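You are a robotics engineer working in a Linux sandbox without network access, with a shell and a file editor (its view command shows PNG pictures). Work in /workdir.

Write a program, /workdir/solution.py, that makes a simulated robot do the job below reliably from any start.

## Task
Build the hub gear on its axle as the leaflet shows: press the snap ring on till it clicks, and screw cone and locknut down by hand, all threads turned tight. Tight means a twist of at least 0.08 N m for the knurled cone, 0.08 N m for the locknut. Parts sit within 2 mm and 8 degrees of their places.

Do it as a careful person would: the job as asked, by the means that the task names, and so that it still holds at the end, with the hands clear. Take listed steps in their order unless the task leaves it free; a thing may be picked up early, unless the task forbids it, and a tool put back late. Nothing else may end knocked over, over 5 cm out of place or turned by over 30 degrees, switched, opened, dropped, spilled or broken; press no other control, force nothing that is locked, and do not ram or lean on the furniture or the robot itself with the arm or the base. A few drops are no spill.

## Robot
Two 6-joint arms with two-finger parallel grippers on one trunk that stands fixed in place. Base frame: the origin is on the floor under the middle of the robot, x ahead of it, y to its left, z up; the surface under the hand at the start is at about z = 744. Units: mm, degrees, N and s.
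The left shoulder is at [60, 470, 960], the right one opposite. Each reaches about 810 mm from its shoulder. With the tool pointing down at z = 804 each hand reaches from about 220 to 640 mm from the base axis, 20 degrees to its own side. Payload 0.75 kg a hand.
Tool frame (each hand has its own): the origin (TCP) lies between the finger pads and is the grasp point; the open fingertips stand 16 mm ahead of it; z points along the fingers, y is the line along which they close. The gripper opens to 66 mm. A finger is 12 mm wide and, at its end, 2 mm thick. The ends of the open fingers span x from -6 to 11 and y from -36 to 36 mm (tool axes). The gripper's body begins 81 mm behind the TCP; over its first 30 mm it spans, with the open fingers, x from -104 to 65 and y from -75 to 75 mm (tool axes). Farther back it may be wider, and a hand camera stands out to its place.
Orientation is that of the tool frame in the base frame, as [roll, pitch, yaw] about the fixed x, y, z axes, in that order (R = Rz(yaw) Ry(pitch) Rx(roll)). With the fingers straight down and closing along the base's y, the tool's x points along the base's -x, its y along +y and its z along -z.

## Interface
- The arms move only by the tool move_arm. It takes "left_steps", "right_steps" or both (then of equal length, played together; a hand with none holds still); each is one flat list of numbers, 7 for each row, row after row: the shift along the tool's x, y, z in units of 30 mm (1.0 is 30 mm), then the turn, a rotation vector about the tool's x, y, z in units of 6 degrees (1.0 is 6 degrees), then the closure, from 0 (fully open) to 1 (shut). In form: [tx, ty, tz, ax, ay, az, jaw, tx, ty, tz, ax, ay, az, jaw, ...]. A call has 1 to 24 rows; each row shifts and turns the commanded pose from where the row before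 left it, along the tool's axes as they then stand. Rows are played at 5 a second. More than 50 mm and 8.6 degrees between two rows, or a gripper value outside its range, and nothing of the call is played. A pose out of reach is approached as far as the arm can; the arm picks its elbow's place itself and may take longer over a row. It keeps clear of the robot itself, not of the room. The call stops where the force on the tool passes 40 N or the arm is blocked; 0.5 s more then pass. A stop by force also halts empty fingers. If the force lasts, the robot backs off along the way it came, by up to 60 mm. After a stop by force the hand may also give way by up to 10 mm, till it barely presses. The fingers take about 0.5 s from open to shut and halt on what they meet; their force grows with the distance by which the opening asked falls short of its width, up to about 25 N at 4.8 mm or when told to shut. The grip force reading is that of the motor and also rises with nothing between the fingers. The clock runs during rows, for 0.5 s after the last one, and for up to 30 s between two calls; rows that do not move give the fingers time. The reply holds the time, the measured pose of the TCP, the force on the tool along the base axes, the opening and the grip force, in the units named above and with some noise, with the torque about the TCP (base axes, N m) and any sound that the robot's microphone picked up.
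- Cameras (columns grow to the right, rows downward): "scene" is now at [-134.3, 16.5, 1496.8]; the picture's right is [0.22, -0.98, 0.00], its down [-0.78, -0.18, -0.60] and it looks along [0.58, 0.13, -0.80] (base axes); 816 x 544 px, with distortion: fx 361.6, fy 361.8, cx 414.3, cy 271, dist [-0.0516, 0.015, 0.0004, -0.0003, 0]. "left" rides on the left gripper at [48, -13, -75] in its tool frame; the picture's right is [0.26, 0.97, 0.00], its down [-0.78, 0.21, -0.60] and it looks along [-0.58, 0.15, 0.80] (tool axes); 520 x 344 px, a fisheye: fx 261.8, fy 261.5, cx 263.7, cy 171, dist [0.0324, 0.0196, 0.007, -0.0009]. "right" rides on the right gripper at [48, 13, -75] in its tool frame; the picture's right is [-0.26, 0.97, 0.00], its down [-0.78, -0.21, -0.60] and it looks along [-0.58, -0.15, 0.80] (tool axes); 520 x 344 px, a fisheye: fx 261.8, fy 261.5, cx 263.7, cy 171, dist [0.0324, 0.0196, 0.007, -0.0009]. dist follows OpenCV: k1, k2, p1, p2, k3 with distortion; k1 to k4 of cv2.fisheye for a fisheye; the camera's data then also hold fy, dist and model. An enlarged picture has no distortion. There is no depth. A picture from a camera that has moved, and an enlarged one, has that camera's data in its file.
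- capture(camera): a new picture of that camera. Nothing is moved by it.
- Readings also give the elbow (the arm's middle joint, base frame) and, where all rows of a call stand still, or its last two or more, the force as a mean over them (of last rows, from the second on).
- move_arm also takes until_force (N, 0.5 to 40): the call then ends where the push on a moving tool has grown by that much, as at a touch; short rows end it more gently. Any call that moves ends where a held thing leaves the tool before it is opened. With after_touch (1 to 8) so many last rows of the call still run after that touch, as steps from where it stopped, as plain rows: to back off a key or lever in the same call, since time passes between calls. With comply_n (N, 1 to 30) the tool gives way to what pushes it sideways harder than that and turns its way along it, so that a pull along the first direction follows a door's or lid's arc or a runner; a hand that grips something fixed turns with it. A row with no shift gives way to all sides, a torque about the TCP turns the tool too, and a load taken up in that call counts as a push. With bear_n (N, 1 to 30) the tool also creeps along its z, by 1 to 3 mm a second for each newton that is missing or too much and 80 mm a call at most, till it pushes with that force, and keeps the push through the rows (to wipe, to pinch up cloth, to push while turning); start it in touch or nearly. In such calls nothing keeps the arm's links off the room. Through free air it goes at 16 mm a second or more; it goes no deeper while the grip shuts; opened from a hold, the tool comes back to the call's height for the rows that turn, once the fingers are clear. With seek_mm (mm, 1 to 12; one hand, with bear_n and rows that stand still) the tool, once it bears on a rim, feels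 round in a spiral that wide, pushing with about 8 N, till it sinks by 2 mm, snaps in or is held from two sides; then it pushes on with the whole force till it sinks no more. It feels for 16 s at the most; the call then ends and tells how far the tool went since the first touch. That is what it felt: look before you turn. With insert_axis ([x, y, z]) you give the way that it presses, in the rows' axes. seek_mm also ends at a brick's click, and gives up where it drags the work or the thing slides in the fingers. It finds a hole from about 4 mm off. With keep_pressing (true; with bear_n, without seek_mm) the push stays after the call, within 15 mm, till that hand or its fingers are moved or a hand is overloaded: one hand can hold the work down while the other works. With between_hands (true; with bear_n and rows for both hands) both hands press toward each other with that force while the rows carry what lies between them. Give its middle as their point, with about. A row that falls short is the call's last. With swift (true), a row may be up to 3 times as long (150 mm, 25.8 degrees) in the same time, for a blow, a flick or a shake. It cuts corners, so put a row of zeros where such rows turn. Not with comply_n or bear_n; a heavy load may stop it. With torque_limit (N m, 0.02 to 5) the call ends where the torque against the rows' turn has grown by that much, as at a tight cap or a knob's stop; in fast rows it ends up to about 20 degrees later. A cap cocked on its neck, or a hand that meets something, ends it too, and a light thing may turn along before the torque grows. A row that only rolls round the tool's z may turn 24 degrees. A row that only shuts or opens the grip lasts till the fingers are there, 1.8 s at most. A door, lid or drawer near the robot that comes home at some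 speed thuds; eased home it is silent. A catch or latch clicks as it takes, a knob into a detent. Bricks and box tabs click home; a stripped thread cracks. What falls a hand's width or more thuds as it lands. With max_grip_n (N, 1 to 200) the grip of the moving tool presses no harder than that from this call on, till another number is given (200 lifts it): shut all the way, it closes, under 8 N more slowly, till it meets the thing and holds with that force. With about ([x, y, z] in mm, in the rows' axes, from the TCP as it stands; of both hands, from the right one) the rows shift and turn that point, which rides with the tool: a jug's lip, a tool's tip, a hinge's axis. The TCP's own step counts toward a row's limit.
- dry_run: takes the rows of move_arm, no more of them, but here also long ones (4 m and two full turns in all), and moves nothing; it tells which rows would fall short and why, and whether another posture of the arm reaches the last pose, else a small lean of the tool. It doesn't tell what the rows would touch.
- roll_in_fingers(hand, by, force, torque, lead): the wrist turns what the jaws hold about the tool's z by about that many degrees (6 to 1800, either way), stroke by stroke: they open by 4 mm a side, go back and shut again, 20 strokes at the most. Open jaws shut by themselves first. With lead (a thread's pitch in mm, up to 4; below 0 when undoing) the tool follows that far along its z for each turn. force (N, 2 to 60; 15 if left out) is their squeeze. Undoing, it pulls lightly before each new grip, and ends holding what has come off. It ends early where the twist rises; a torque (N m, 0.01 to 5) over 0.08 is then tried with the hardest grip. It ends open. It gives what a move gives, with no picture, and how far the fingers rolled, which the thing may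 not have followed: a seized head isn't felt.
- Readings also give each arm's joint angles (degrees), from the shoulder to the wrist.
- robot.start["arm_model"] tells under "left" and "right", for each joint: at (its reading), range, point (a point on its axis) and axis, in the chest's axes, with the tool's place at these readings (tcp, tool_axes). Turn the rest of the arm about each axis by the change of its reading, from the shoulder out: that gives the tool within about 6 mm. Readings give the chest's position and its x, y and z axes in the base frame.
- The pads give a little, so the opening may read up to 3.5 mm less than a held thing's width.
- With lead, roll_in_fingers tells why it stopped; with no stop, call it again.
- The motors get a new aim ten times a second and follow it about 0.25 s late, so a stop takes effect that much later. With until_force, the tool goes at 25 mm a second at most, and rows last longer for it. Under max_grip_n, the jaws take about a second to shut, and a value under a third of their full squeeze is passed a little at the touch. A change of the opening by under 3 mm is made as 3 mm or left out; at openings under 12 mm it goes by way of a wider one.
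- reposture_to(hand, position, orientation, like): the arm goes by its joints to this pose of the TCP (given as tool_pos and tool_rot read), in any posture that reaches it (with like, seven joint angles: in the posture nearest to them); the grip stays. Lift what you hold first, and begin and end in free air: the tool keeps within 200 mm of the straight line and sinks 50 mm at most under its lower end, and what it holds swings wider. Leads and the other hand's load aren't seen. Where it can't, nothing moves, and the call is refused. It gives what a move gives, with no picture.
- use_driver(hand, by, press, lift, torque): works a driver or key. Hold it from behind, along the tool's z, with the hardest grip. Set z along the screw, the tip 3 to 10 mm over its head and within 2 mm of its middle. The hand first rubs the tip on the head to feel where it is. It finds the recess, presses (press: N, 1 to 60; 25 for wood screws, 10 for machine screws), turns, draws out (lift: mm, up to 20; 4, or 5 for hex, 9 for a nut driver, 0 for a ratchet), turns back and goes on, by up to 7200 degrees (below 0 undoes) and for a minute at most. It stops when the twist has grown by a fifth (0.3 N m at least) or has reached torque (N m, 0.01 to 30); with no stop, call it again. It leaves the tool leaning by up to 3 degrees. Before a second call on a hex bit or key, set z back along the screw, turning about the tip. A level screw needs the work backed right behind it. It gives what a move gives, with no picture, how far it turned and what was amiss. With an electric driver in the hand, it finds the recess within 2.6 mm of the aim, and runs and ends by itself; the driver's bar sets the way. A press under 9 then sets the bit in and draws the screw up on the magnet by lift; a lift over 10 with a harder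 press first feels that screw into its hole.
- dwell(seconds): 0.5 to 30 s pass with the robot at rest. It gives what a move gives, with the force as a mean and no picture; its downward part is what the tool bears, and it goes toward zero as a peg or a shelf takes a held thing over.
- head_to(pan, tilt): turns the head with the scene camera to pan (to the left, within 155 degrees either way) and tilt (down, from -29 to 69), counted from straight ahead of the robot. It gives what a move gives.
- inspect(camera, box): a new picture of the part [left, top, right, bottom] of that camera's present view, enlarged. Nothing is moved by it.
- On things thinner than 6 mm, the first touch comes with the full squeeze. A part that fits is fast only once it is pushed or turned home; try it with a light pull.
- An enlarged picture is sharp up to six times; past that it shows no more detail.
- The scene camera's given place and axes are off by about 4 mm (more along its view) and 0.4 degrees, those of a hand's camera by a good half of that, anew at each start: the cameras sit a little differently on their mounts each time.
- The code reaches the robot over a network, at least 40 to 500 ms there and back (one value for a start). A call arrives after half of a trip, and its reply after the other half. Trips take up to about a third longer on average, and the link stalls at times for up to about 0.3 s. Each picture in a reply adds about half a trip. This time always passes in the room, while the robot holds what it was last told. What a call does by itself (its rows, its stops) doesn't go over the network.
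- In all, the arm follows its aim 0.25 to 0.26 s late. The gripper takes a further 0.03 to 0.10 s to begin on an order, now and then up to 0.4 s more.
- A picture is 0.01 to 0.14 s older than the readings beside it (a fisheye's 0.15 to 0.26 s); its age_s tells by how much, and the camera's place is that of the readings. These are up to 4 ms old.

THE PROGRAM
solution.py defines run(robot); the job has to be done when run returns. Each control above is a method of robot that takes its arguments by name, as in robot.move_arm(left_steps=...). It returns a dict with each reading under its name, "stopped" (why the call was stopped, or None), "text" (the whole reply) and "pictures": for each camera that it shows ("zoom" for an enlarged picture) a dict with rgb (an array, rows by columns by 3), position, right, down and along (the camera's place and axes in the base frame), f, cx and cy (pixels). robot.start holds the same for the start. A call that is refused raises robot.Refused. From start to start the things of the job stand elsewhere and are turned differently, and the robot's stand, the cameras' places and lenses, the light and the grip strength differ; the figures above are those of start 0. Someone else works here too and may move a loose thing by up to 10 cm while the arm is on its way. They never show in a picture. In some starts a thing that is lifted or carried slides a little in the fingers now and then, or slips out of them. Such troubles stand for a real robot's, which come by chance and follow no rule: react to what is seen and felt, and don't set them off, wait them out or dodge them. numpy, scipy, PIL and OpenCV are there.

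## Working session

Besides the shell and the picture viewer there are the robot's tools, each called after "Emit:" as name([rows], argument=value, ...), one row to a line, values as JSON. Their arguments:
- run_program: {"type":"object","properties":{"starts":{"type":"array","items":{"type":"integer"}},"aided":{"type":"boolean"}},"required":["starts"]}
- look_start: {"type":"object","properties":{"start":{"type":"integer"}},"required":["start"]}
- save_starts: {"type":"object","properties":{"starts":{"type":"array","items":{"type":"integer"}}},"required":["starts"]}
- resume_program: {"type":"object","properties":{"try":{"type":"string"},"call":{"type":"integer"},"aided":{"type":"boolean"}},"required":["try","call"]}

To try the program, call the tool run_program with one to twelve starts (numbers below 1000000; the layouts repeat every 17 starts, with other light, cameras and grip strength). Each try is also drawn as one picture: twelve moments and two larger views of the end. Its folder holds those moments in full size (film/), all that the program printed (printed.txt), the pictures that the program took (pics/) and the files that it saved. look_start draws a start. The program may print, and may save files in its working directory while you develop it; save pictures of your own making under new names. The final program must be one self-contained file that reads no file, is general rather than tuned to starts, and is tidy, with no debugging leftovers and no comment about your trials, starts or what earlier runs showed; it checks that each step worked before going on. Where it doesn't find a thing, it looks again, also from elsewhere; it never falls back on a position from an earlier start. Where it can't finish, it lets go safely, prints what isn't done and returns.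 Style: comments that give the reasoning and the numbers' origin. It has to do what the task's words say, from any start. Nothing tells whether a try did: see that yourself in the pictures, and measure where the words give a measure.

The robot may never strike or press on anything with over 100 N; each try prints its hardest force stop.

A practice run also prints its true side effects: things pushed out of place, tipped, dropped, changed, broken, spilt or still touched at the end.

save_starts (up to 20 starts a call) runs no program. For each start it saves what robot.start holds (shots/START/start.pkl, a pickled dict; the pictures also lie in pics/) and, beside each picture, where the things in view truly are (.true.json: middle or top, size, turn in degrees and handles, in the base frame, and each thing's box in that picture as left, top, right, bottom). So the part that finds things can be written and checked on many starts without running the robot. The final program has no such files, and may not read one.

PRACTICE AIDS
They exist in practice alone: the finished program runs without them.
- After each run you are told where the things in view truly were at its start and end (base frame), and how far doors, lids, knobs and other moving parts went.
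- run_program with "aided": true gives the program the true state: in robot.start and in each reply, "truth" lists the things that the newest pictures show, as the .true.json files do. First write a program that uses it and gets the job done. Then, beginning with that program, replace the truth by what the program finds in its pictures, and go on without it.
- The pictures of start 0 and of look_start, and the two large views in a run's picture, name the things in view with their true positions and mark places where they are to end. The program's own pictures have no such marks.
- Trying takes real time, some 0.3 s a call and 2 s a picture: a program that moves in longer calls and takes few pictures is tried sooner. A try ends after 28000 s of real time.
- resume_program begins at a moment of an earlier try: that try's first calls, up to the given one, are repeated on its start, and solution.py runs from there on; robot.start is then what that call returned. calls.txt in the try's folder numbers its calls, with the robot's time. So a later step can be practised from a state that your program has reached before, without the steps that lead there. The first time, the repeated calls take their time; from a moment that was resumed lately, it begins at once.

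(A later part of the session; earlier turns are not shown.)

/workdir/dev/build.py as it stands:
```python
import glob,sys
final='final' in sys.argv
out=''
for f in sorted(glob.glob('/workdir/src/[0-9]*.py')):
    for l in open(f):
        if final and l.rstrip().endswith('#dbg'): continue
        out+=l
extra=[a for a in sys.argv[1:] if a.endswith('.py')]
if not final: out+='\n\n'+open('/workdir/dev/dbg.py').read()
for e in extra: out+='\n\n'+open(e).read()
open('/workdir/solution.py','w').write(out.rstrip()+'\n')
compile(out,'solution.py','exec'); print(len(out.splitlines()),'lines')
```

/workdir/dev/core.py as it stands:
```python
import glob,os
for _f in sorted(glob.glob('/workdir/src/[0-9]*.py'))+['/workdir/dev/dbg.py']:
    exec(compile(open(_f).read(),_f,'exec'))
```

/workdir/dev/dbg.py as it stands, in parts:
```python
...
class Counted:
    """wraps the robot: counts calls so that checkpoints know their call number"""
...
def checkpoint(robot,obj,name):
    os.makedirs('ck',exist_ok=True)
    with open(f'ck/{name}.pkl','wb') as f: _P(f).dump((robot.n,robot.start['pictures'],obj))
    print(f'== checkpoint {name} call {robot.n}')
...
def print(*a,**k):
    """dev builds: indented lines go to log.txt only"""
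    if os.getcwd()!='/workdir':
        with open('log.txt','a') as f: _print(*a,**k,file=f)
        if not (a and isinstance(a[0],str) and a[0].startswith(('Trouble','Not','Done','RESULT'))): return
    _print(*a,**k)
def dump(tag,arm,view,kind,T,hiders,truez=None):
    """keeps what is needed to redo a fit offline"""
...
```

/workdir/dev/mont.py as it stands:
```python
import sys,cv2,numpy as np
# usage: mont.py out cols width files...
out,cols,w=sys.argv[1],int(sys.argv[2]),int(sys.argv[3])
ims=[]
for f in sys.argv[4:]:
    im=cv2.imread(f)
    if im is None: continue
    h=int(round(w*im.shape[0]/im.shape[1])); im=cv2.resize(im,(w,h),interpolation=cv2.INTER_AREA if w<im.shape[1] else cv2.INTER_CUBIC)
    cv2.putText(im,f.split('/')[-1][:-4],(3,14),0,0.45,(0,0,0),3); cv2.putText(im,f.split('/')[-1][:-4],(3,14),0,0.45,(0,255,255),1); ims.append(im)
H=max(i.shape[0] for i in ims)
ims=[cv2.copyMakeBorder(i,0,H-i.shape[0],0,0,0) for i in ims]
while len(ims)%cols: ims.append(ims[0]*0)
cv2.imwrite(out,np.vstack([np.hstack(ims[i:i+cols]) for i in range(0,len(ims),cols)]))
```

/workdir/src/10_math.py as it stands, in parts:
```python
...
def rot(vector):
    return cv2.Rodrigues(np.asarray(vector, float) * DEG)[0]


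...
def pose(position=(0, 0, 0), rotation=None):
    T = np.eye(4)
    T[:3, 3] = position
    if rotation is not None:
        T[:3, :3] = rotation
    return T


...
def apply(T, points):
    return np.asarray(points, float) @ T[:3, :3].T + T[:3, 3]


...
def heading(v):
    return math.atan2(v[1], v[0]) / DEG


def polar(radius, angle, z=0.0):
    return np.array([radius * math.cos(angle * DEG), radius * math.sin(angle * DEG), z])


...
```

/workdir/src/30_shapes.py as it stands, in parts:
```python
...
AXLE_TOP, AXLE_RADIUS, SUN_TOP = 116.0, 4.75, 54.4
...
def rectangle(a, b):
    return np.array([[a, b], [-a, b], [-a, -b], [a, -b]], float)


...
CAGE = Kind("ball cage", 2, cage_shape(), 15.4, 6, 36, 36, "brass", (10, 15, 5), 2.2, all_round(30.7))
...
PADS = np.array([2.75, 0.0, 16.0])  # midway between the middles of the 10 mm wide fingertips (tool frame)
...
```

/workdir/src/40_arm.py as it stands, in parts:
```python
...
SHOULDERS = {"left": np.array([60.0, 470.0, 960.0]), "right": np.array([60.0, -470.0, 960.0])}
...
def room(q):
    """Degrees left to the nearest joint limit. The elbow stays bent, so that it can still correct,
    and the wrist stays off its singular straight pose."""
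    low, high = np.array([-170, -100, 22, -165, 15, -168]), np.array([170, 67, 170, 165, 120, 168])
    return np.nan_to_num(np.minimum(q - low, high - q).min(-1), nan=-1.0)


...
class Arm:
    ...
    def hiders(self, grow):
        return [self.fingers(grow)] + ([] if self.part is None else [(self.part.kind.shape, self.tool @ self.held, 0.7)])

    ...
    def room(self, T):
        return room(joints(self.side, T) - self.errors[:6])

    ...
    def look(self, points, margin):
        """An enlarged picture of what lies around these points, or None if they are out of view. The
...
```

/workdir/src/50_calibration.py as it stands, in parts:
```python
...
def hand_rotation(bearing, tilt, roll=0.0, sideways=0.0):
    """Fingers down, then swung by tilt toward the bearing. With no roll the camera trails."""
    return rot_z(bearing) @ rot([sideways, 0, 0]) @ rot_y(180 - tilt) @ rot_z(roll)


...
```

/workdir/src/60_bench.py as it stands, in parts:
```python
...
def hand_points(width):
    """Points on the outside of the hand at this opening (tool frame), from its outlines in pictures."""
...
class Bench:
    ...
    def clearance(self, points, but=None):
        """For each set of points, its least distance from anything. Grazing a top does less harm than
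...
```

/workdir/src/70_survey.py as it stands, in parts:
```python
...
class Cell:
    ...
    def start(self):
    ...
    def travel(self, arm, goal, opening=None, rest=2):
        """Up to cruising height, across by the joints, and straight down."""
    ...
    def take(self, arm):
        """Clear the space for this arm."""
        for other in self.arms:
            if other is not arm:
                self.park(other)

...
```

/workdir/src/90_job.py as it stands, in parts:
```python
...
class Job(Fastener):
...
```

View /workdir/m0.jpg

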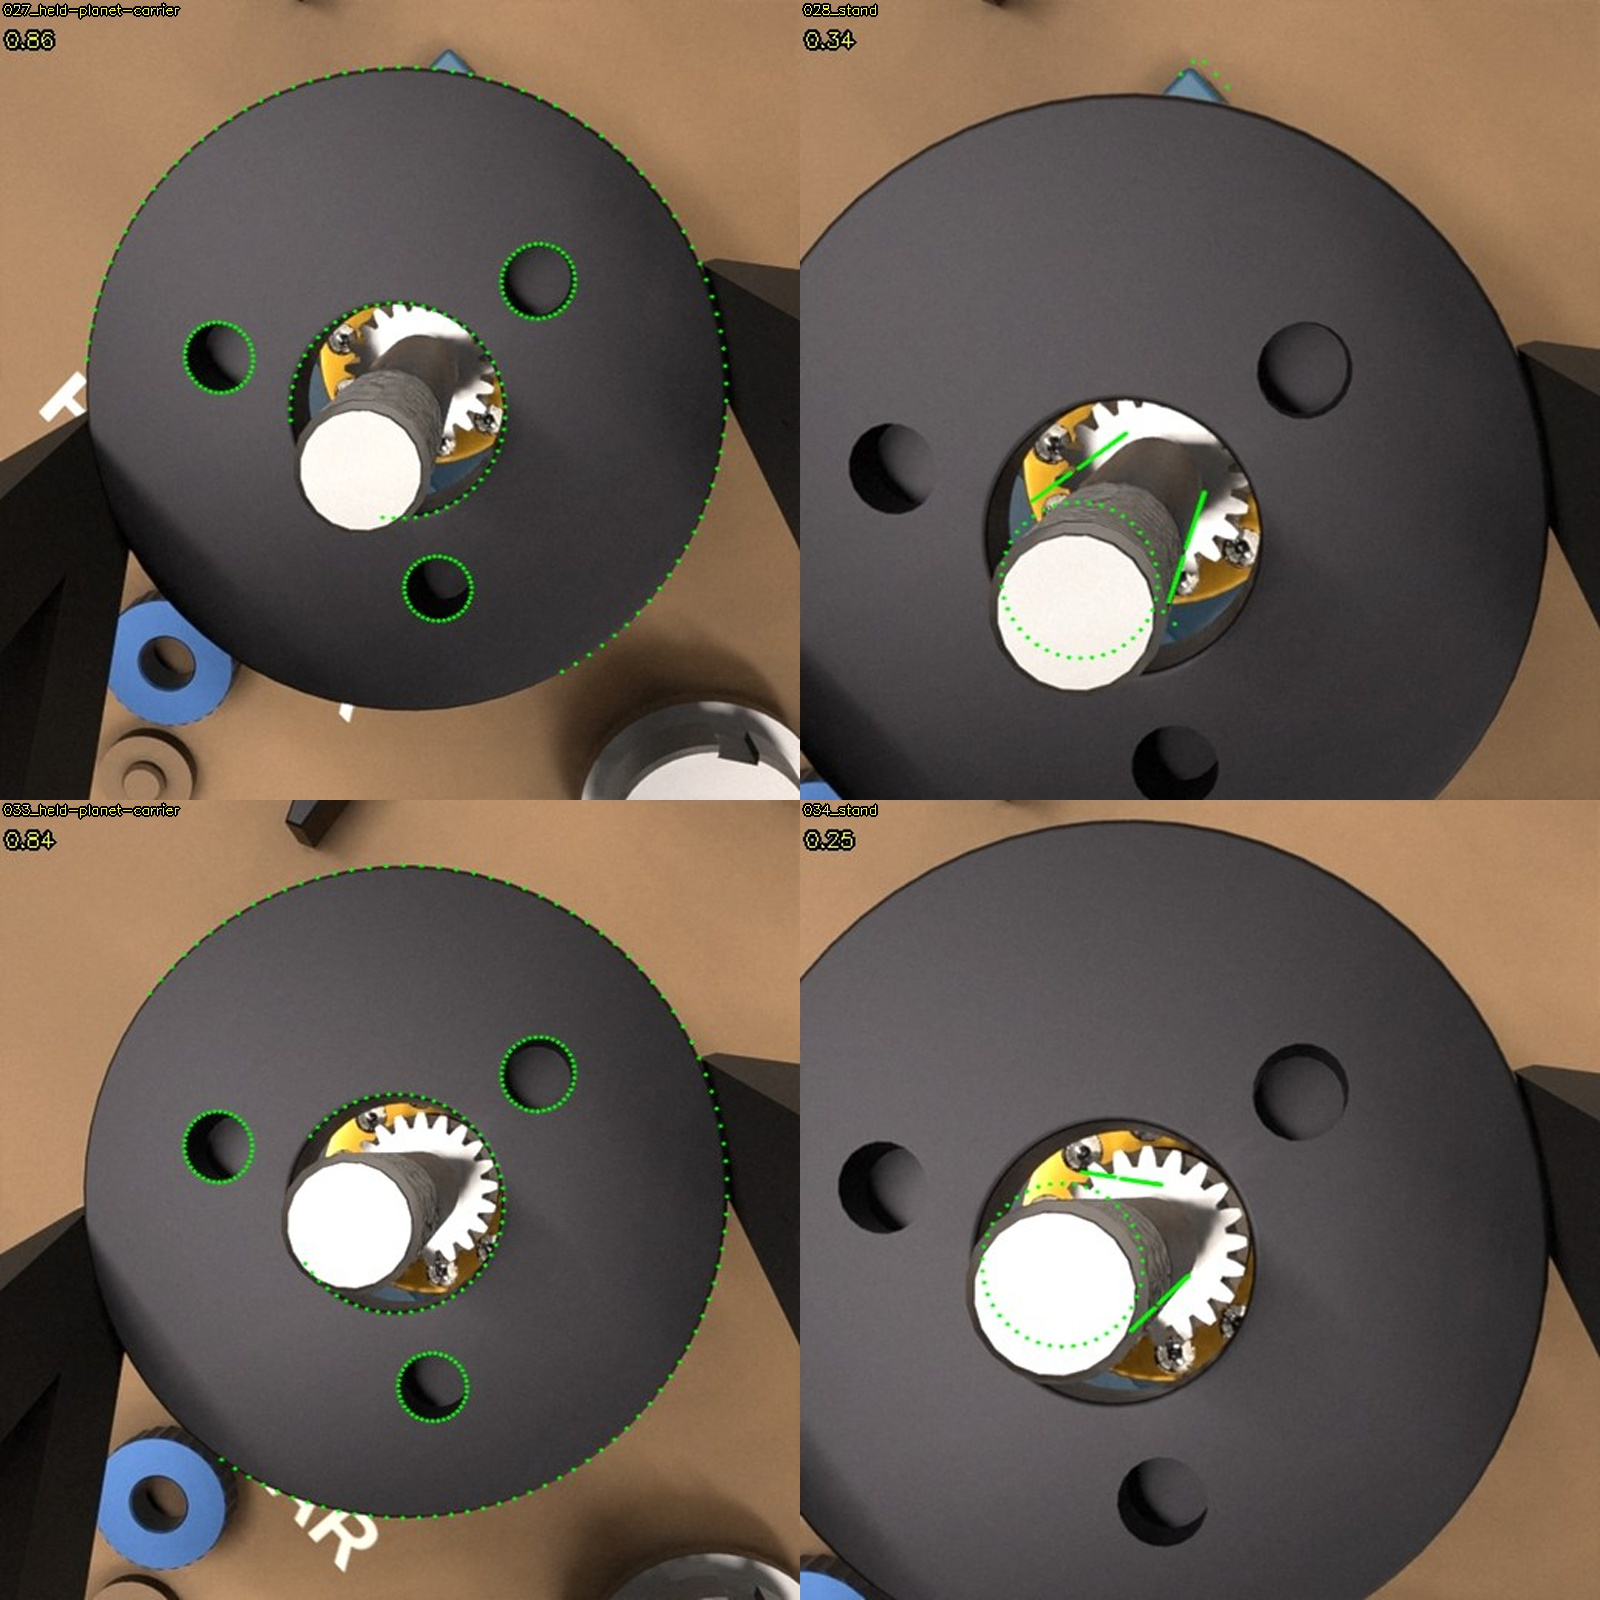

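```bash
cd /workdir && awk '/choose pawl/{f=1} f' runs/047_start33/log.txt | cut -c1-240 | head -70; echo; sed -n '/choose ball cage/,/choose planet carrier/p' runs/047_start33/log.txt | cut -c1-200 | head -70
```

```text
  choose pawl direct 4.2 pick 2.0 seat 2.2 lean 0
    loose pawl score 0.82 lean 1 [-0.98 -1.32 -1.48] [ 326.15 -108.79  743.74]
  pick pawl right cost 4.5 b 270 tilt -16 turn 0 lift 0.0 slope 0
    approach [ 1.  -0.6 -0.2] [-0.6  0.3 -0.4] [0.2 0.8 0. ] [ 0.3 -0.1  0.2] elbow 100 [0.22 0.14 1.  ]
    shut: miss [0.2  0.18 0.19] 
    shut: width 13.8 of 14.85
    held pawl score 0.78 w 13.8 [-0.3   0.11  0.45 -0.35 -0.07  0.06]
    held pawl score 0.81 w 13.8 [-0.02  0.01 -0.04 -0.05  0.01  0.02]
    built gear ring score 0.80 [  -1.79    0.23   -0.59    0.53    0.47 -179.34]
    approach [-1.7 -0.9 -1.2] [-1.7  0.2 -0.7] [ 0.1 -0.4  1.9] [ 1.9 -0.6  1.6] elbow 62 [ 0.03 -0.14  1.  ]
    sink 6:0.0 1:3.3 -0:4.4 [2.75 2.43]
    attempt 0: above 4.3 lift 0.0 mouth 5
    held pawl score 0.80 w 13.8 [-0.03 -0.    0.17 -0.13  0.14  0.1 ]
    built gear ring score 0.77 [  -1.81    0.44   -0.77    0.64    0.4  -179.72]
    approach [ 0.  -1.8  1.8] [-0.2 -0.7  0.6] [ 0.2 -0.1 -1.3] [-0.1  0.   0.1] elbow 63 [ 0.03 -0.14  1.  ]
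    sink 4:0.0 -0:-0.0 -2:2.1 [-0.37  0.1 ]
    attempt 1: above -0.4 lift 0.0 mouth 5
    held pawl score 0.79 w 13.8 [ 0.04 -0.06 -0.18  0.33 -0.14  0.3 ]
    check pawl score 0.83 [ 0.29  0.12  2.47 -0.24 -0.87  0.3 ]
== checkpoint 10_743 call 743
  choose pawl direct inf pick 1.5 seat 1.6 lean 1
    loose pawl score 0.89 lean 1 [ 0.71 -0.45 -1.96] [471.99  29.37 743.25]
  pick pawl left cost 2.5 b 180 tilt 14 turn 0 lift 0.0 slope 0
    approach [ 1.5 -0.1  2.6] [ 0.7 -0.1  0.5] [ 0.7 -0.6 -0.2] [-0.4  0.3 -0.4] elbow 58 [ 0.14 -0.14  1.  ]
    shut: miss [-0.07  0.49 -0.36] 
    shut: width 5.2 of 6.5
    held pawl score 0.71 w 5.2 [-0.67 -0.09  0.76 -0.45 -0.67  0.06]
    held pawl score 0.75 w 5.2 [-1.2  -0.    0.18 -1.14  0.42 -1.27]
    approach [-0.4  1.  -1.7] [0.9 0.3 2.2] [-0.4 -0.1 -0.1] [ 0.2 -0.2  1. ] elbow 76 [0.2  0.14 1.  ]
    sink 1:0.0 -2:1.6 [-0.08 -0.64]
    attempt 0: above -0.9 lift 0.0 mouth 0
== checkpoint 10_770 call 770
  choose pawl direct 2.5 pick 0.8 seat 1.6 lean 0
    loose pawl score 0.83 lean 0 [ 0.31  0.37 -1.15] [307.02 -30.32 744.15]
  pick pawl right cost 2.5 b 270 tilt 8 turn 0 lift 0.0 slope 0
    approach [-0.3 -1.4  1.1] [-0.2  0.1  0.6] [ 0.4 -0.8 -0. ] [0.7 0.7 0.1] elbow 86 [ 0.22 -0.14  1.  ]
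    shut: miss [-0.26  0.92  0.14] 
    shut: width 13.8 of 14.85
    held pawl score 0.69 w 13.8 [-2.39 -1.11  5.88 -0.8   4.9   0.48]
    held pawl score 0.64 w 13.8 [ 0.03  0.08 -0.04 -0.24 -0.05  0.1 ]
    built gear ring score 0.77 [  -0.69    0.27   -0.58    0.      0.1  -179.58]
    approach [-0.2  1.   2.2] [ 0.8  0.2 -0.3] [ 0.2 -0.7 -0.9] [-1.3  0.5  0. ] elbow 65 [0.02 0.14 1.  ]
    sink 4:0.0 -0:0.6 -2:2.1 [-0.8  -0.13]
    attempt 0: above -0.4 lift 0.0 mouth 5
    held pawl score 0.50 w 13.8 [ 0.07  0.26 -0.23 -0.11  0.09  0.03]
    check pawl score 0.69 [ 0.32 -0.19 -0.01  0.93  2.45  0.32]
    check pawl score 0.78 [-2.11 -1.29  4.31 -2.6  -1.87 -2.32]
NOT SEATED pawl
== checkpoint 10_807 call 807
  choose pawl direct 3.1 pick 1.6 seat 1.5 lean 3
    loose pawl score 0.73 lean 2 [-1.82  2.51  2.89] [411.44 -33.65 811.88]
  pick pawl right cost 2.7 b 270 tilt 14 turn 0 lift 0.0 slope 0
    approach [ 0.7  0.8 -0.3] [-0.1  1.1  1.1] [-0.2 -0.2  0.3] [0.2 0.7 0.2] elbow 68 [0.04 0.14 1.  ]
    shut: miss [-0.44  0.56  0.23] 
    shut: width 13.8 of 14.85
    held pawl score 0.70 w 13.8 [-0.41 -0.24  1.44  0.71  0.47  0.69]
    held pawl score 0.68 w 13.8 [-1.3  -0.65  3.66 -1.19  5.83  0.39]
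    built gear ring score 0.78 [  -0.5     0.33   -0.58   -0.19    0.26 -179.67]
    approach [ 0.1 -0.4  1.7] [0.7 0.5 0.1] [-0.9  0.1  0.6] [ 0.  -0.   0.2] elbow 72 [0.05 0.14 1.  ]
    sink 4:0.0 -0:1.5 -2:3.6 [0.71 0.53]
    attempt 0: above 1.1 lift 0.0 mouth 5
    held pawl score 0.72 w 13.8 [ 1.36  0.22 -2.12  2.27  1.85  1.72]
    held pawl score 0.69 w 13.8 [-0.81 -0.17  1.01  0.77 -1.4   0.31]
    built gear ring score 0.76 [  -0.18    0.54   -0.37    0.      0.33 -179.96]
    approach [ 0.3 -1.2  1.2] [ 0.1 -0.2  0.8] [-0.5  0.3  0.2] [ 0.1  1.4 -0.4] elbow 75 [0.06 0.14 1.  ]
    sink 4:0.0 -1:3.1 -2:4.4 [-0.03  1.26]
    attempt 1: above 2.1 lift 0.0 mouth 5
    held pawl score 0.70 w 13.8 [-0.33 -0.24  0.88  0.91  0.74  0.52]
    built gear ring score 0.78 [ -0.19   0.86  -0.47   0.21  -0.31 179.78]
    approach [-0.6  0.2 -0.3] [0.4 0.7 1.5] [-0.1  0.3  0.6] [0.5 0.4 0.2] elbow 76 [0.07 0.14 1.  ]

  choose ball cage direct 4.0 pick 1.4 seat 1.5 lean 0
    loose ball cage score 0.93 lean 1 [-0.99  0.06 -0.22] [336.86  70.83 750.97]
  pick ball cage right cost 3.8 b 204 tilt -16 turn 144 lift 0.0 slope 0
    approach [-0.2  0.2 -0.9] [0.1 0.6 0.8] [0.4 1.  0.6] [0.4 0.  0.4] elbow 62 [0.15 0.14 1.  ]
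    shut: miss [0.15 0.4  0.36] 
    shut: width 29.6 of 30.7
    held ball cage score 0.89 w 29.6 [-1.36 -0.    0.21  0.6  -0.86  0.44]
    held ball cage score 0.90 w 29.6 [-0.22  0.03  0.06 -0.   -3.24  0.42]
    stand share 0.61 n 186 [-0.51 -0.01 -0.08  0.1   0.09 -0.07]
    approach [-0.5  1.4  0.4] [-0.4  1.   1.5] [-0.2  0.7  0.1] [0.1 0.3 0.6] elbow 78 [ 0.06 -0.07  1.  ]
    sink 24:0.0 19:-0.0 15:-1.0 10:3.2 9:3.8 [-0.2   0.76]
    attempt 0: above 12.5 lift 0.0 mouth 24
    held ball cage score 0.92 w 29.6 [-0.27  0.01 -0.06 -0.51 -3.86 -0.13]
    stand share 0.51 n 150 [-0.32 -0.    0.32  0.1   0.07  0.09]
    approach [-0.   0.2  0.8] [ 0.1 -0.2  1.3] [-0.5 -0.4  0.6] [-0.1 -0.1 -0.6] elbow 81 [ 0.07 -0.07  1.  ]
    sink 22:0.0 18:-0.2 13:0.1 9:4.1 [-0.14  0.99]
    attempt 1: above 13.1 lift 0.0 mouth 24
    held ball cage score 0.91 w 29.6 [-0.06  0.01 -0.12  0.07 -1.13 -0.02]
    stand share 0.53 n 158 [-0.28 -0.3   0.69  0.14  0.11 -0.02]
    approach [-0.1  1.4  0.5] [-0.1  1.1  0.5] [0.2 1.1 0.4] [ 0.5  0.8 -0.4] elbow 82 [0.07 0.07 1.  ]
    sink 23:0.0 18:4.3 [0.59 1.42]
    attempt 2: above 22.4 lift 0.0 mouth 24
    held ball cage score 0.90 w 29.6 [-0.01  0.01 -0.02 -0.06 -0.26 -0.04]
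    stand share 0.56 n 161 [-0.46  0.07  0.59  0.16  0.14  0.02]
    approach [-0.2  1.4  0.9] [0.1 0.8 0.8] [ 0.   0.9 -0.1] [-0.6  0.6 -0.5] elbow 83 [ 0.08 -0.07  1.  ]
    sink 23:0.0 18:0.2 14:0.4 10:3.0 8:4.4 [-0.6   0.48]
    attempt 3: above 12.5 lift 0.0 mouth 24
    held ball cage score 0.89 w 29.6 [-0.03 -0.01 -0.    0.07 -0.29  0.03]
    stand share 0.57 n 170 [-0.3  -0.23  0.72  0.1   0.2   0.04]
    approach [-0.1  0.6  1.2] [0.2 0.  0.3] [-0.1  0.6  0.2] [-0.   0.7  0.1] elbow 83 [0.08 0.07 1.  ]
    sink 23:0.0 19:-2.4 14:-1.0 10:3.0 7:5.7 [0.45 0.33]
    attempt 4: above 12.3 lift 0.0 mouth 24
    held ball cage score 0.94 w 29.6 [-0.13 -0.03 -0.06  0.2  -1.61  0.1 ]
    stand share 0.51 n 164 [-0.53 -0.09  0.7   0.14  0.08 -0.03]
    redo [-0.7  1.6 -0.1] [0.1 1.7 0.3] [ 0.   1.4 -0.1]
    approach [-1.   0.9  1.1] [-0.2  1.   0.5] [-0.1  0.8  0.3] [ 0.4  0.5 -0.4] elbow 84 [ 0.08 -0.07  1.  ]
    sink 23:0.0 18:4.2 16:5.0 [0.28 2.06]
    attempt 5: above 21.3 lift 0.0 mouth 24
    held ball cage score 0.91 w 29.6 [-0.37 -0.   -0.38 -0.14 -6.31 -0.01]
Trouble: the ball cage has tipped in the fingers.
== checkpoint t_177 call 177
    held ball cage score 0.95 w 29.6 [-0.09  0.05 -0.23  0.05 -0.71 -0.03]
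    approach [ 0.6  0.1 -1.5] [-0.9  0.3 -0.9] [-0.2  0.2 -0.4] [0.5 0.3 1.5] elbow 121 [0.22 0.14 1.  ]
    sink 1:0.0 -2:2.2 [0.56 0.89]
    attempt 0: above -0.3 lift 0.0 mouth 0
   lost ['ball cage']
   found ball cage 1.00 [-153.13 -165.33   -0.05] 0 0
   examine [ 277.76 -198.16  748.21] [('ball cage', 0.91, 338, 1)]
   missing []
  choose ball cage direct 4.3 pick 2.3 seat 1.5 lean 1
    loose ball cage score 0.85 lean 0 [-0.79  0.04  0.09] [ 276.42 -200.46  742.7 ]
  pick ball cage right cost 4.3 b 108 tilt -4 turn 180 lift 0.0 slope 0
    approach [1.6 1.5 0. ] [-0.5  0.2  0.7] [-1.1  0.1 -0.6] [-0.4  0.8  0.9] elbow 120 [0.22 0.14 1.  ]
    shut: miss [-0.88  0.14 -0.57] grounded
    shut: width 29.8 of 30.7
    held ball cage score 0.84 w 29.8 [ 0.07  0.1  -0.48 -0.1  -0.17 -0.28]
    held ball cage score 0.78 w 29.8 [-0.04 -0.   -0.08 -0.05  0.18  0.04]
    stand share 0.43 n 170 [ 0.15 -0.15  0.35  0.02 -0.03  0.04]
    approach [0.8 0.9 1.3] [0.3 0.3 1. ] [-0.4  0.1 -0.1] [-0.3  0.5 -0.2] elbow 57 [0.03 0.07 1.  ]
    sink 23:0.0 18:-0.2 14:-0.4 9:3.7 [-0.6   0.26]
    attempt 0: above 13.0 lift 0.0 mouth 24
    held ball cage score 0.78 w 29.8 [-0.09  0.01 -0.04 -0.12 -1.53 -0.05]
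    stand share 0.45 n 172 [ 0.16 -0.32 -0.01  0.13 -0.05  0.06]
    approach [-0.4  0.  -0.7] [0.8 0.3 2.4] [0.5 0.8 1. ] [-0.6  0.3 -0.4] elbow 59 [0.04 0.07 1.  ]
    sink 23:0.0 18:-0.1 14:0.3 9:3.9 [-0.29  0.16]
    attempt 1: above 13.2 lift 0.0 mouth 24
    held ball cage score 0.77 w 29.8 [-0.23  0.03 -0.16 -0.03 -3.47 -0.09]
    stand share 0.40 n 149 [-0.07 -0.36 -0.01 -0.11 -0.06  0.07]
    approach [0.3 0.3 0.6] [0.7 0.7 1.9] [-0.  -0.  -0.3] [0.1 0.2 0.7] elbow 63 [0.03 0.07 1.  ]
    sink 24:0.0 19:4.0 [0.45 0.56]
```

```bash
cd /workdir && awk '/choose three-lug/{f=1} f' runs/047_start35/log.txt | cut -c1-200 | grep -v approach | head -120
```

```text
  choose three-lug sprocket direct 4.3 pick 1.6 seat 2.7 lean 0
    loose three-lug sprocket score 0.77 lean 0 [2.04 0.87 0.44] [ 536.93 -102.21  755.11]
  pick three-lug sprocket right cost 4.4 b 388 tilt 14 turn 240 lift 2.0 slope 0
    shut: miss [-0.38  0.26 -0.02] 
    shut: width 56.0 of 57
    held three-lug sprocket score 0.76 w 56.0 [-0.11 -0.08 -0.05 -0.32  0.03  0.05]
    held three-lug sprocket score 0.73 w 56.0 [ 0.01  0.    0.01  0.   -0.    0.01]
    built sprocket driver score 0.71 [  -0.15    0.74   -0.07    0.4     0.18 -119.35]
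    sink 4:0.0 -0:4.4 [1.57 1.11]
    attempt 0: above 4.2 lift 2.0 mouth 7
    held three-lug sprocket score 0.73 w 56.0 [ 0.03 -0.   -0.01 -0.12  2.62  0.16]
    built sprocket driver score 0.72 [  -0.7     0.49   -0.1     0.29    0.07 -119.25]
    sink 5:0.0 0:4.3 [0.64 1.15]
    attempt 1: above 4.5 lift 2.0 mouth 7
    held three-lug sprocket score 0.74 w 56.0 [ 0.03  0.   -0.02 -0.04  1.    0.08]
    built sprocket driver score 0.69 [  -0.45    0.47   -0.02    0.32    0.13 -119.4 ]
    sink 5:0.0 0:3.8 [1.99 1.57]
    attempt 2: above 3.8 lift 2.0 mouth 7
    held three-lug sprocket score 0.72 w 56.0 [ 0.13  0.01 -0.11 -0.23  5.55  0.31]
    built sprocket driver score 0.69 [  -0.52    0.26    0.07    0.17   -0.01 -118.43]
    sink 5:0.0 0:4.2 [-0.17  1.45]
    attempt 3: above 4.2 lift 2.0 mouth 7
    held three-lug sprocket score 0.72 w 56.0 [ 0.   -0.    0.01  0.05 -0.28  0.02]
    built sprocket driver score 0.64 [  -0.31    0.27   -0.07    0.19   -0.04 -118.25]
    sink 5:0.0 0:4.3 -2:5.9 [ 0.8  -0.11]
    attempt 4: above 4.2 lift 2.0 mouth 7
    held three-lug sprocket score 0.72 w 56.0 [ 0.04  0.   -0.08 -0.03  1.45  0.12]
    built sprocket driver score 0.65 [  -0.31    0.29   -0.01    0.16   -0.02 -118.39]
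    sink 5:0.0 0:4.3 -1:5.5 [1.77 2.26]
    attempt 5: above 4.0 lift 2.0 mouth 7
    held three-lug sprocket score 0.71 w 56.0 [ 0.08  0.01 -0.11 -0.12  3.37  0.2 ]
Trouble: the three-lug sprocket has tipped in the fingers.
== checkpoint t_883 call 883
    held three-lug sprocket score 0.70 w 56.0 [ 0.13  0.01 -0.04 -0.02  0.02  0.03]
    sink 4:0.0 -1:4.4 [0.88 0.98]
    attempt 0: above 3.6 lift 0.0 mouth 0
   lost ['three-lug sprocket', 'knurled cone']
   found knurled cone 1.26 [ 38.49 -70.04   0.02] 0 0
   found three-lug sprocket 1.19 [-140.95 -116.93   -0.21] 8 0
   examine [ 288.2  -147.18  746.11] [('three-lug sprocket', 0.94, 293, 0)]
   examine [ 468.24 -102.65  749.34] [('knurled cone', 0.89, 138, 1)]
   missing []
  choose three-lug sprocket direct 8.0 pick 4.7 seat 2.7 lean 0
    loose three-lug sprocket score 0.69 lean 0 [-0.07  0.68  0.03] [ 288.53 -148.77  743.34]
  pick three-lug sprocket right cost 8.3 b 277 tilt 2 turn 0 lift 2.0 slope 0
    shut: miss [0.36 0.96 1.13] grounded
    shut: width 55.7 of 57
    held three-lug sprocket score 0.63 w 55.7 [ 0.33 -0.09  0.2   0.5  -0.07  0.45]
    held three-lug sprocket score 0.63 w 55.7 [ 0.07 -0.01  0.01 -0.    0.02  0.  ]
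    built sprocket driver score 0.86 [  -0.1     0.87   -0.7     0.09    0.   -119.1 ]
    sink 5:0.0 1:4.1 [1.42 1.1 ]
    attempt 0: above 4.8 lift 2.0 mouth 7
    held three-lug sprocket score 0.63 w 55.7 [-0.   -0.01  0.01 -0.02  0.3   0.04]
    built sprocket driver score 0.84 [  -0.21    0.97   -0.64    0.07    0.03 -118.99]
    redo [-1.2  0.5 -1.2] [-1.5  1.  -0.6] [-2.3  0.4 -2.8]
    redo [ 1.9 -0.2  1.8] [-1.3  0.6 -3.2] [-1.2  1.2  1.2]
    sink 5:0.0 0:4.5 [0.79 0.99]
    attempt 1: above 4.8 lift 2.0 mouth 7
    held three-lug sprocket score 0.64 w 55.7 [ 0.04  0.   -0.02 -0.11  1.36  0.08]
    built sprocket driver score 0.84 [  -0.35    0.89   -0.71    0.24    0.11 -118.85]
    sink 5:0.0 0:4.5 [0.86 1.56]
    attempt 2: above 4.9 lift 2.0 mouth 7
    held three-lug sprocket score 0.63 w 55.7 [ 0.04  0.02 -0.01 -0.09  1.12  0.07]
    built sprocket driver score 0.84 [  -0.4     0.81   -0.55    0.28    0.12 -118.9 ]
    sink 5:0.0 0:4.2 [-0.24  0.58]
    attempt 3: above 4.6 lift 2.0 mouth 7
    held three-lug sprocket score 0.65 w 55.7 [ 0.03  0.   -0.04  0.01  0.58  0.06]
    built sprocket driver score 0.82 [  -0.41    1.09   -0.66    0.23    0.1  -118.72]
    sink 5:0.0 0:4.4 -1:6.0 [0.63 0.39]
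    attempt 4: above 4.8 lift 2.0 mouth 7
    held three-lug sprocket score 0.64 w 55.7 [ 0.03 -0.01 -0.05 -0.05  1.08  0.07]
    built sprocket driver score 0.82 [  -0.4     0.78   -0.74    0.26    0.13 -118.64]
    sink 5:0.0 1:4.1 -1:6.2 [2.17 3.14]
    attempt 5: above 5.0 lift 2.0 mouth 7
    held three-lug sprocket score 0.65 w 55.7 [ 0.03  0.01 -0.03 -0.11  1.18  0.06]
    built sprocket driver score 0.82 [  -0.37    0.91   -0.66    0.2     0.14 -118.72]
    sink 5:0.0 0:4.6 -1:5.9 [1.07 0.52]
    attempt 6: above 4.9 lift 2.0 mouth 7
    held three-lug sprocket score 0.65 w 55.7 [ 0.03  0.02 -0.02 -0.05  0.74  0.05]
    built sprocket driver score 0.81 [  -0.54    0.96   -0.46    0.26    0.21 -118.61]
    sink 5:0.0 1:4.0 -1:5.8 [2.26 3.05]
    attempt 7: above 4.5 lift 2.0 mouth 7
    held three-lug sprocket score 0.67 w 55.7 [ 0.04  0.01 -0.05 -0.13  1.84  0.11]
    built sprocket driver score 0.82 [  -0.46    0.72   -0.46    0.19    0.17 -118.89]
    redo [-0.5  1.   1.3] [0.2 1.1 1.9] [ 0.2 -1.6  0.2]
    sink 5:0.0 0:3.7 -4:7.2 [-0.22  1.55]
    attempt 8: above 3.6 lift 2.0 mouth 7
    held three-lug sprocket score 0.69 w 55.7 [ 0.27 -0.07 -0.73  1.35  0.94  0.54]
    built sprocket driver score 0.80 [  -0.33    0.76   -0.37    0.19    0.26 -118.63]
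    sink 5:0.0 0:4.5 -3:7.3 [3.27 2.26]
    attempt 9: above 4.4 lift 2.0 mouth 7
    held three-lug sprocket score 0.69 w 55.7 [ 0.05  0.02 -0.07 -0.07  1.57  0.09]
    built sprocket driver score 0.79 [  -0.42    0.96   -0.37    0.12    0.03 -118.65]
    sink 5:0.0 0:4.2 -3:7.1 [0.29 2.78]
    attempt 10: above 4.1 lift 2.0 mouth 7
    held three-lug sprocket score 0.73 w 55.7 [ 0.11 -0.   -0.27  0.04  3.56  0.2 ]
Trouble: the three-lug sprocket has tipped in the fingers.
== checkpoint t_1072 call 1072
    held three-lug sprocket score 0.69 w 55.7 [ 0.14  0.02 -0.02 -0.02  0.08 -0.  ]
    sink 2:0.0 -2:4.0 [0.36 0.83]
    attempt 0: above 1.5 lift 0.0 mouth 0
   lost ['three-lug sprocket', 'knurled cone']
   found knurled cone 1.26 [ 38.49 -70.04   0.02] 0 0
   found three-lug sprocket 1.04 [-141.36 -116.93   -0.2 ] 157 0
   examine [ 287.78 -147.18  746.12] [('three-lug sprocket', 0.93, 292, 0)]
   examine [ 468.24 -102.65  749.34] [('knurled cone', 0.9, 141, 1)]
   missing []
  choose three-lug sprocket direct inf pick inf seat 2.7 lean 0
Trouble: no hand can take the three-lug sprocket to its place.
== checkpoint t_1103 call 1103
   lost ['three-lug sprocket', 'knurled cone']
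   found knurled cone 1.26 [ 38.49 -70.03   0.02] 0 0
   found three-lug sprocket 1.05 [-141.36 -116.93   -0.2 ] 157 0
   examine [ 287.78 -147.18  746.13] [('three-lug sprocket', 0.93, 291, 0)]
   examine [ 468.24 -102.65  749.34] [('knurled cone', 0.89, 139, 1)]
   missing []
  choose three-lug sprocket direct 8.8 pick 5.5 seat 2.7 lean 0
    loose three-lug sprocket score 0.71 lean 0 [-1.01  0.06  0.26] [ 287.69 -149.09  743.46]
  pick three-lug sprocket right cost 7.4 b 429 tilt 2 turn 240 lift 2.0 slope 0
    shut: miss [0.47 0.8  1.07] grounded
```

```bash
cd /workdir && d=runs/047_start33/dbg; ls $d | grep -n pawl | head -40;  ls $d | sed -n 17,45p
```

```text
119:119_far-pawl.jpg
120:120_held-pawl.jpg
121:121_held-pawl.jpg
123:123_held-pawl.jpg
125:125_held-pawl.jpg
126:126_check-pawl.jpg
127:127_far-pawl.jpg
128:128_held-pawl.jpg
129:129_held-pawl.jpg
130:130_far-pawl.jpg
131:131_held-pawl.jpg
132:132_held-pawl.jpg
134:134_held-pawl.jpg
135:135_check-pawl.jpg
136:136_check-pawl.jpg
137:137_far-pawl.jpg
138:138_held-pawl.jpg
139:139_held-pawl.jpg
141:141_held-pawl.jpg
142:142_held-pawl.jpg
144:144_held-pawl.jpg
146:146_held-pawl.jpg
147:147_check-pawl.jpg
148:148_check-pawl.jpg
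017_stand.jpg
018_stand.jpg
019_search.jpg
020_search.jpg
021_far-ball-cage.jpg
022_held-ball-cage.jpg
023_held-ball-cage.jpg
024_stand.jpg
025_held-ball-cage.jpg
026_stand.jpg
027_held-ball-cage.jpg
028_stand.jpg
029_held-ball-cage.jpg
030_stand.jpg
031_held-ball-cage.jpg
032_stand.jpg
033_held-ball-cage.jpg
034_stand.jpg
035_held-ball-cage.jpg
036_held-ball-cage.jpg
037_change.jpg
038_change.jpg
039_change.jpg
040_change.jpg
041_change.jpg
042_examine.jpg
043_far-ball-cage.jpg
044_held-ball-cage.jpg
045_held-ball-cage.jpg
```

```bash
cd /workdir && d=runs/047_start33/dbg; python3 dev/mont.py m0.jpg 3 600 $d/024* $d/026* $d/130* $d/131* $d/132* $d/134* $d/135* $d/136* $d/137*
```

```text
(no output)
```

View /workdir/m0.jpg

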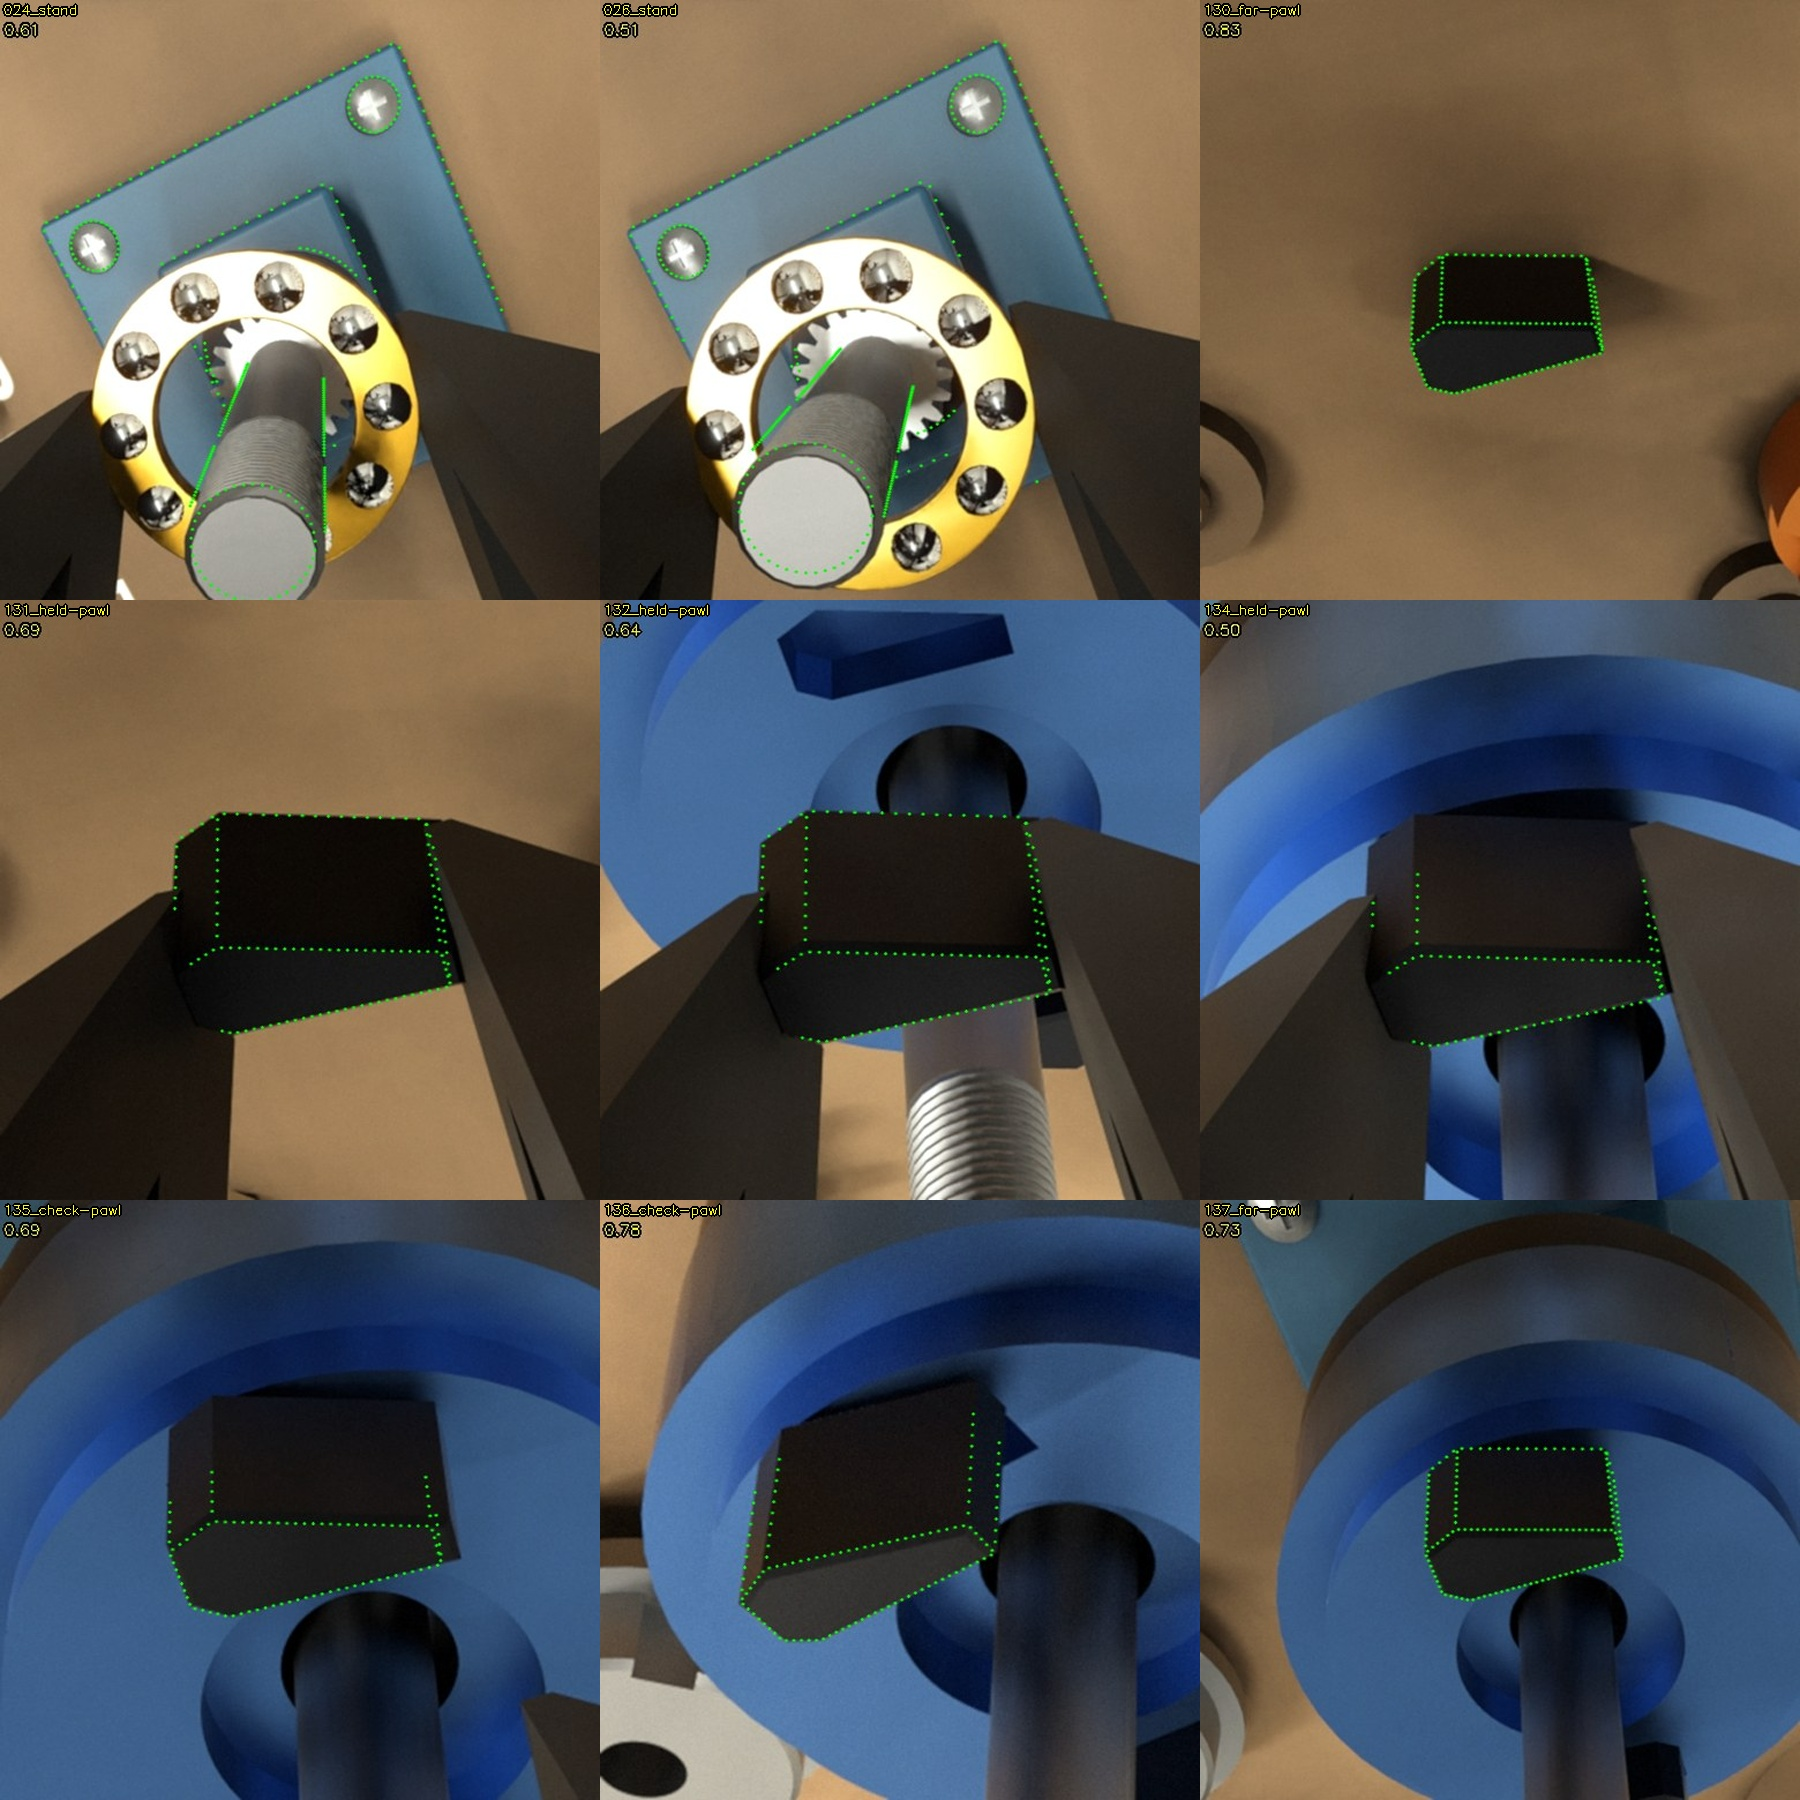

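```bash
cd /workdir && cat dev/fits.py && cat > dev/x47.py <<'E'
def run(robot):
    robot = Counted(robot)
    job = Job(robot)
    try:
        job.survey=lambda:None
        job.start()
        del job.survey
        checkpoint(robot,job,'00')
        axle=job.bench.axle
        for arm in job.arms:
            job.take(arm)
            b=heading(axle[:3,3]-SHOULDERS[arm.side])
            for roll in (0,50,100,150,-50,-100,-150):
              for lean,h in ((14,82),(0,120),(26,140)):
                R=rot(-lean*polar(1,b+90))@hand_rotation(b+roll,0)
                T=pose(apply(axle,[0,0,h])-R@PADS,R)
                if arm.room(T)<2 or job.bench.clearance(apply(T,hand_points(40))[None])[0]<4: continue
                job.travel(arm,T,40,rest=2)
                view = arm.look(apply(axle, [[x, y, 0] for x, y in rectangle(32, 32)] + [[0, 0, AXLE_TOP]]), 4)
                if view is None: continue
                dump(('stand',roll,lean,h,arm.q),arm,view,CAGE,axle,arm.hiders(1.5))
        print('Done')
    except Exception:
        import traceback; print('Not done'); print(traceback.format_exc())
E
python3 dev/build.py dev/x47.py
```

```text
"""loads the fit dumps of runs; each record gets view, kind, hiders and the true z where it is known"""
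import glob,pickle,sys
exec(open('/workdir/dev/core.py').read())
KN={k.name:k for k in KINDS}
STACK={'planet carrier':[35],'planet pin':[38],'planet gear':[45],'gear ring':[45],'pawl':[62],'bronze clutch':[62],'ball ring':[62],'ball cage':[29,78],'sprocket driver':[76],'dust ring':[88],'three-lug sprocket':[91],'snap ring':[95.7],'knurled cone':[],'locknut':[]}
def records(pat):
    for d in sorted(glob.glob(f'/workdir/runs/{pat}')):
        try: f=open(d+'/fits.pkl','rb')
        except: continue
        rest=None; first=False; mat=744.0; n=0
        while True:
            try: r=pickle.load(f)
            except EOFError: break
            r['run']=d.split('/')[-1]; k=r['K']=KN[r['kind']]; r['z']=None; r['n']=n; n+=1
            if r['tag']=='loose':
                mat=r['truez']; opts=[0]+[p[4] for p in PEGS if p[0] is k][:1]
                z=min(opts,key=lambda o:abs(mat+o-r['T'][2,3]))
                rest=None
                if lean_of(r['T'])<2.5 and abs(mat+z-r['T'][2,3])<3.5: r['z']=mat+z; rest=r['z']-r['T'][2,3]
                first=True
            elif r['tag']=='held':
                if first and rest is not None: r['z']=r['truez']+rest
                first=False
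            elif STACK[k.name]:
                z=min(STACK[k.name],key=lambda o:abs(mat+o-r['T'][2,3]))
                if abs(mat+z-r['T'][2,3])<2.5: r['z']=mat+z
            yield r
def view_of(r):
    return View(dict(rgb=cv2.imdecode(r['png'],1),f=r['f'],cx=r['centre'][0],cy=r['centre'][1]),r['camera'])
def hiders_of(r):
    return [(AXLE if s=='axle' else fingers_shape(s[1]) if isinstance(s,tuple) else KN[s].shape,P,g) for s,P,g in r['hiders']]
2348 lines
```

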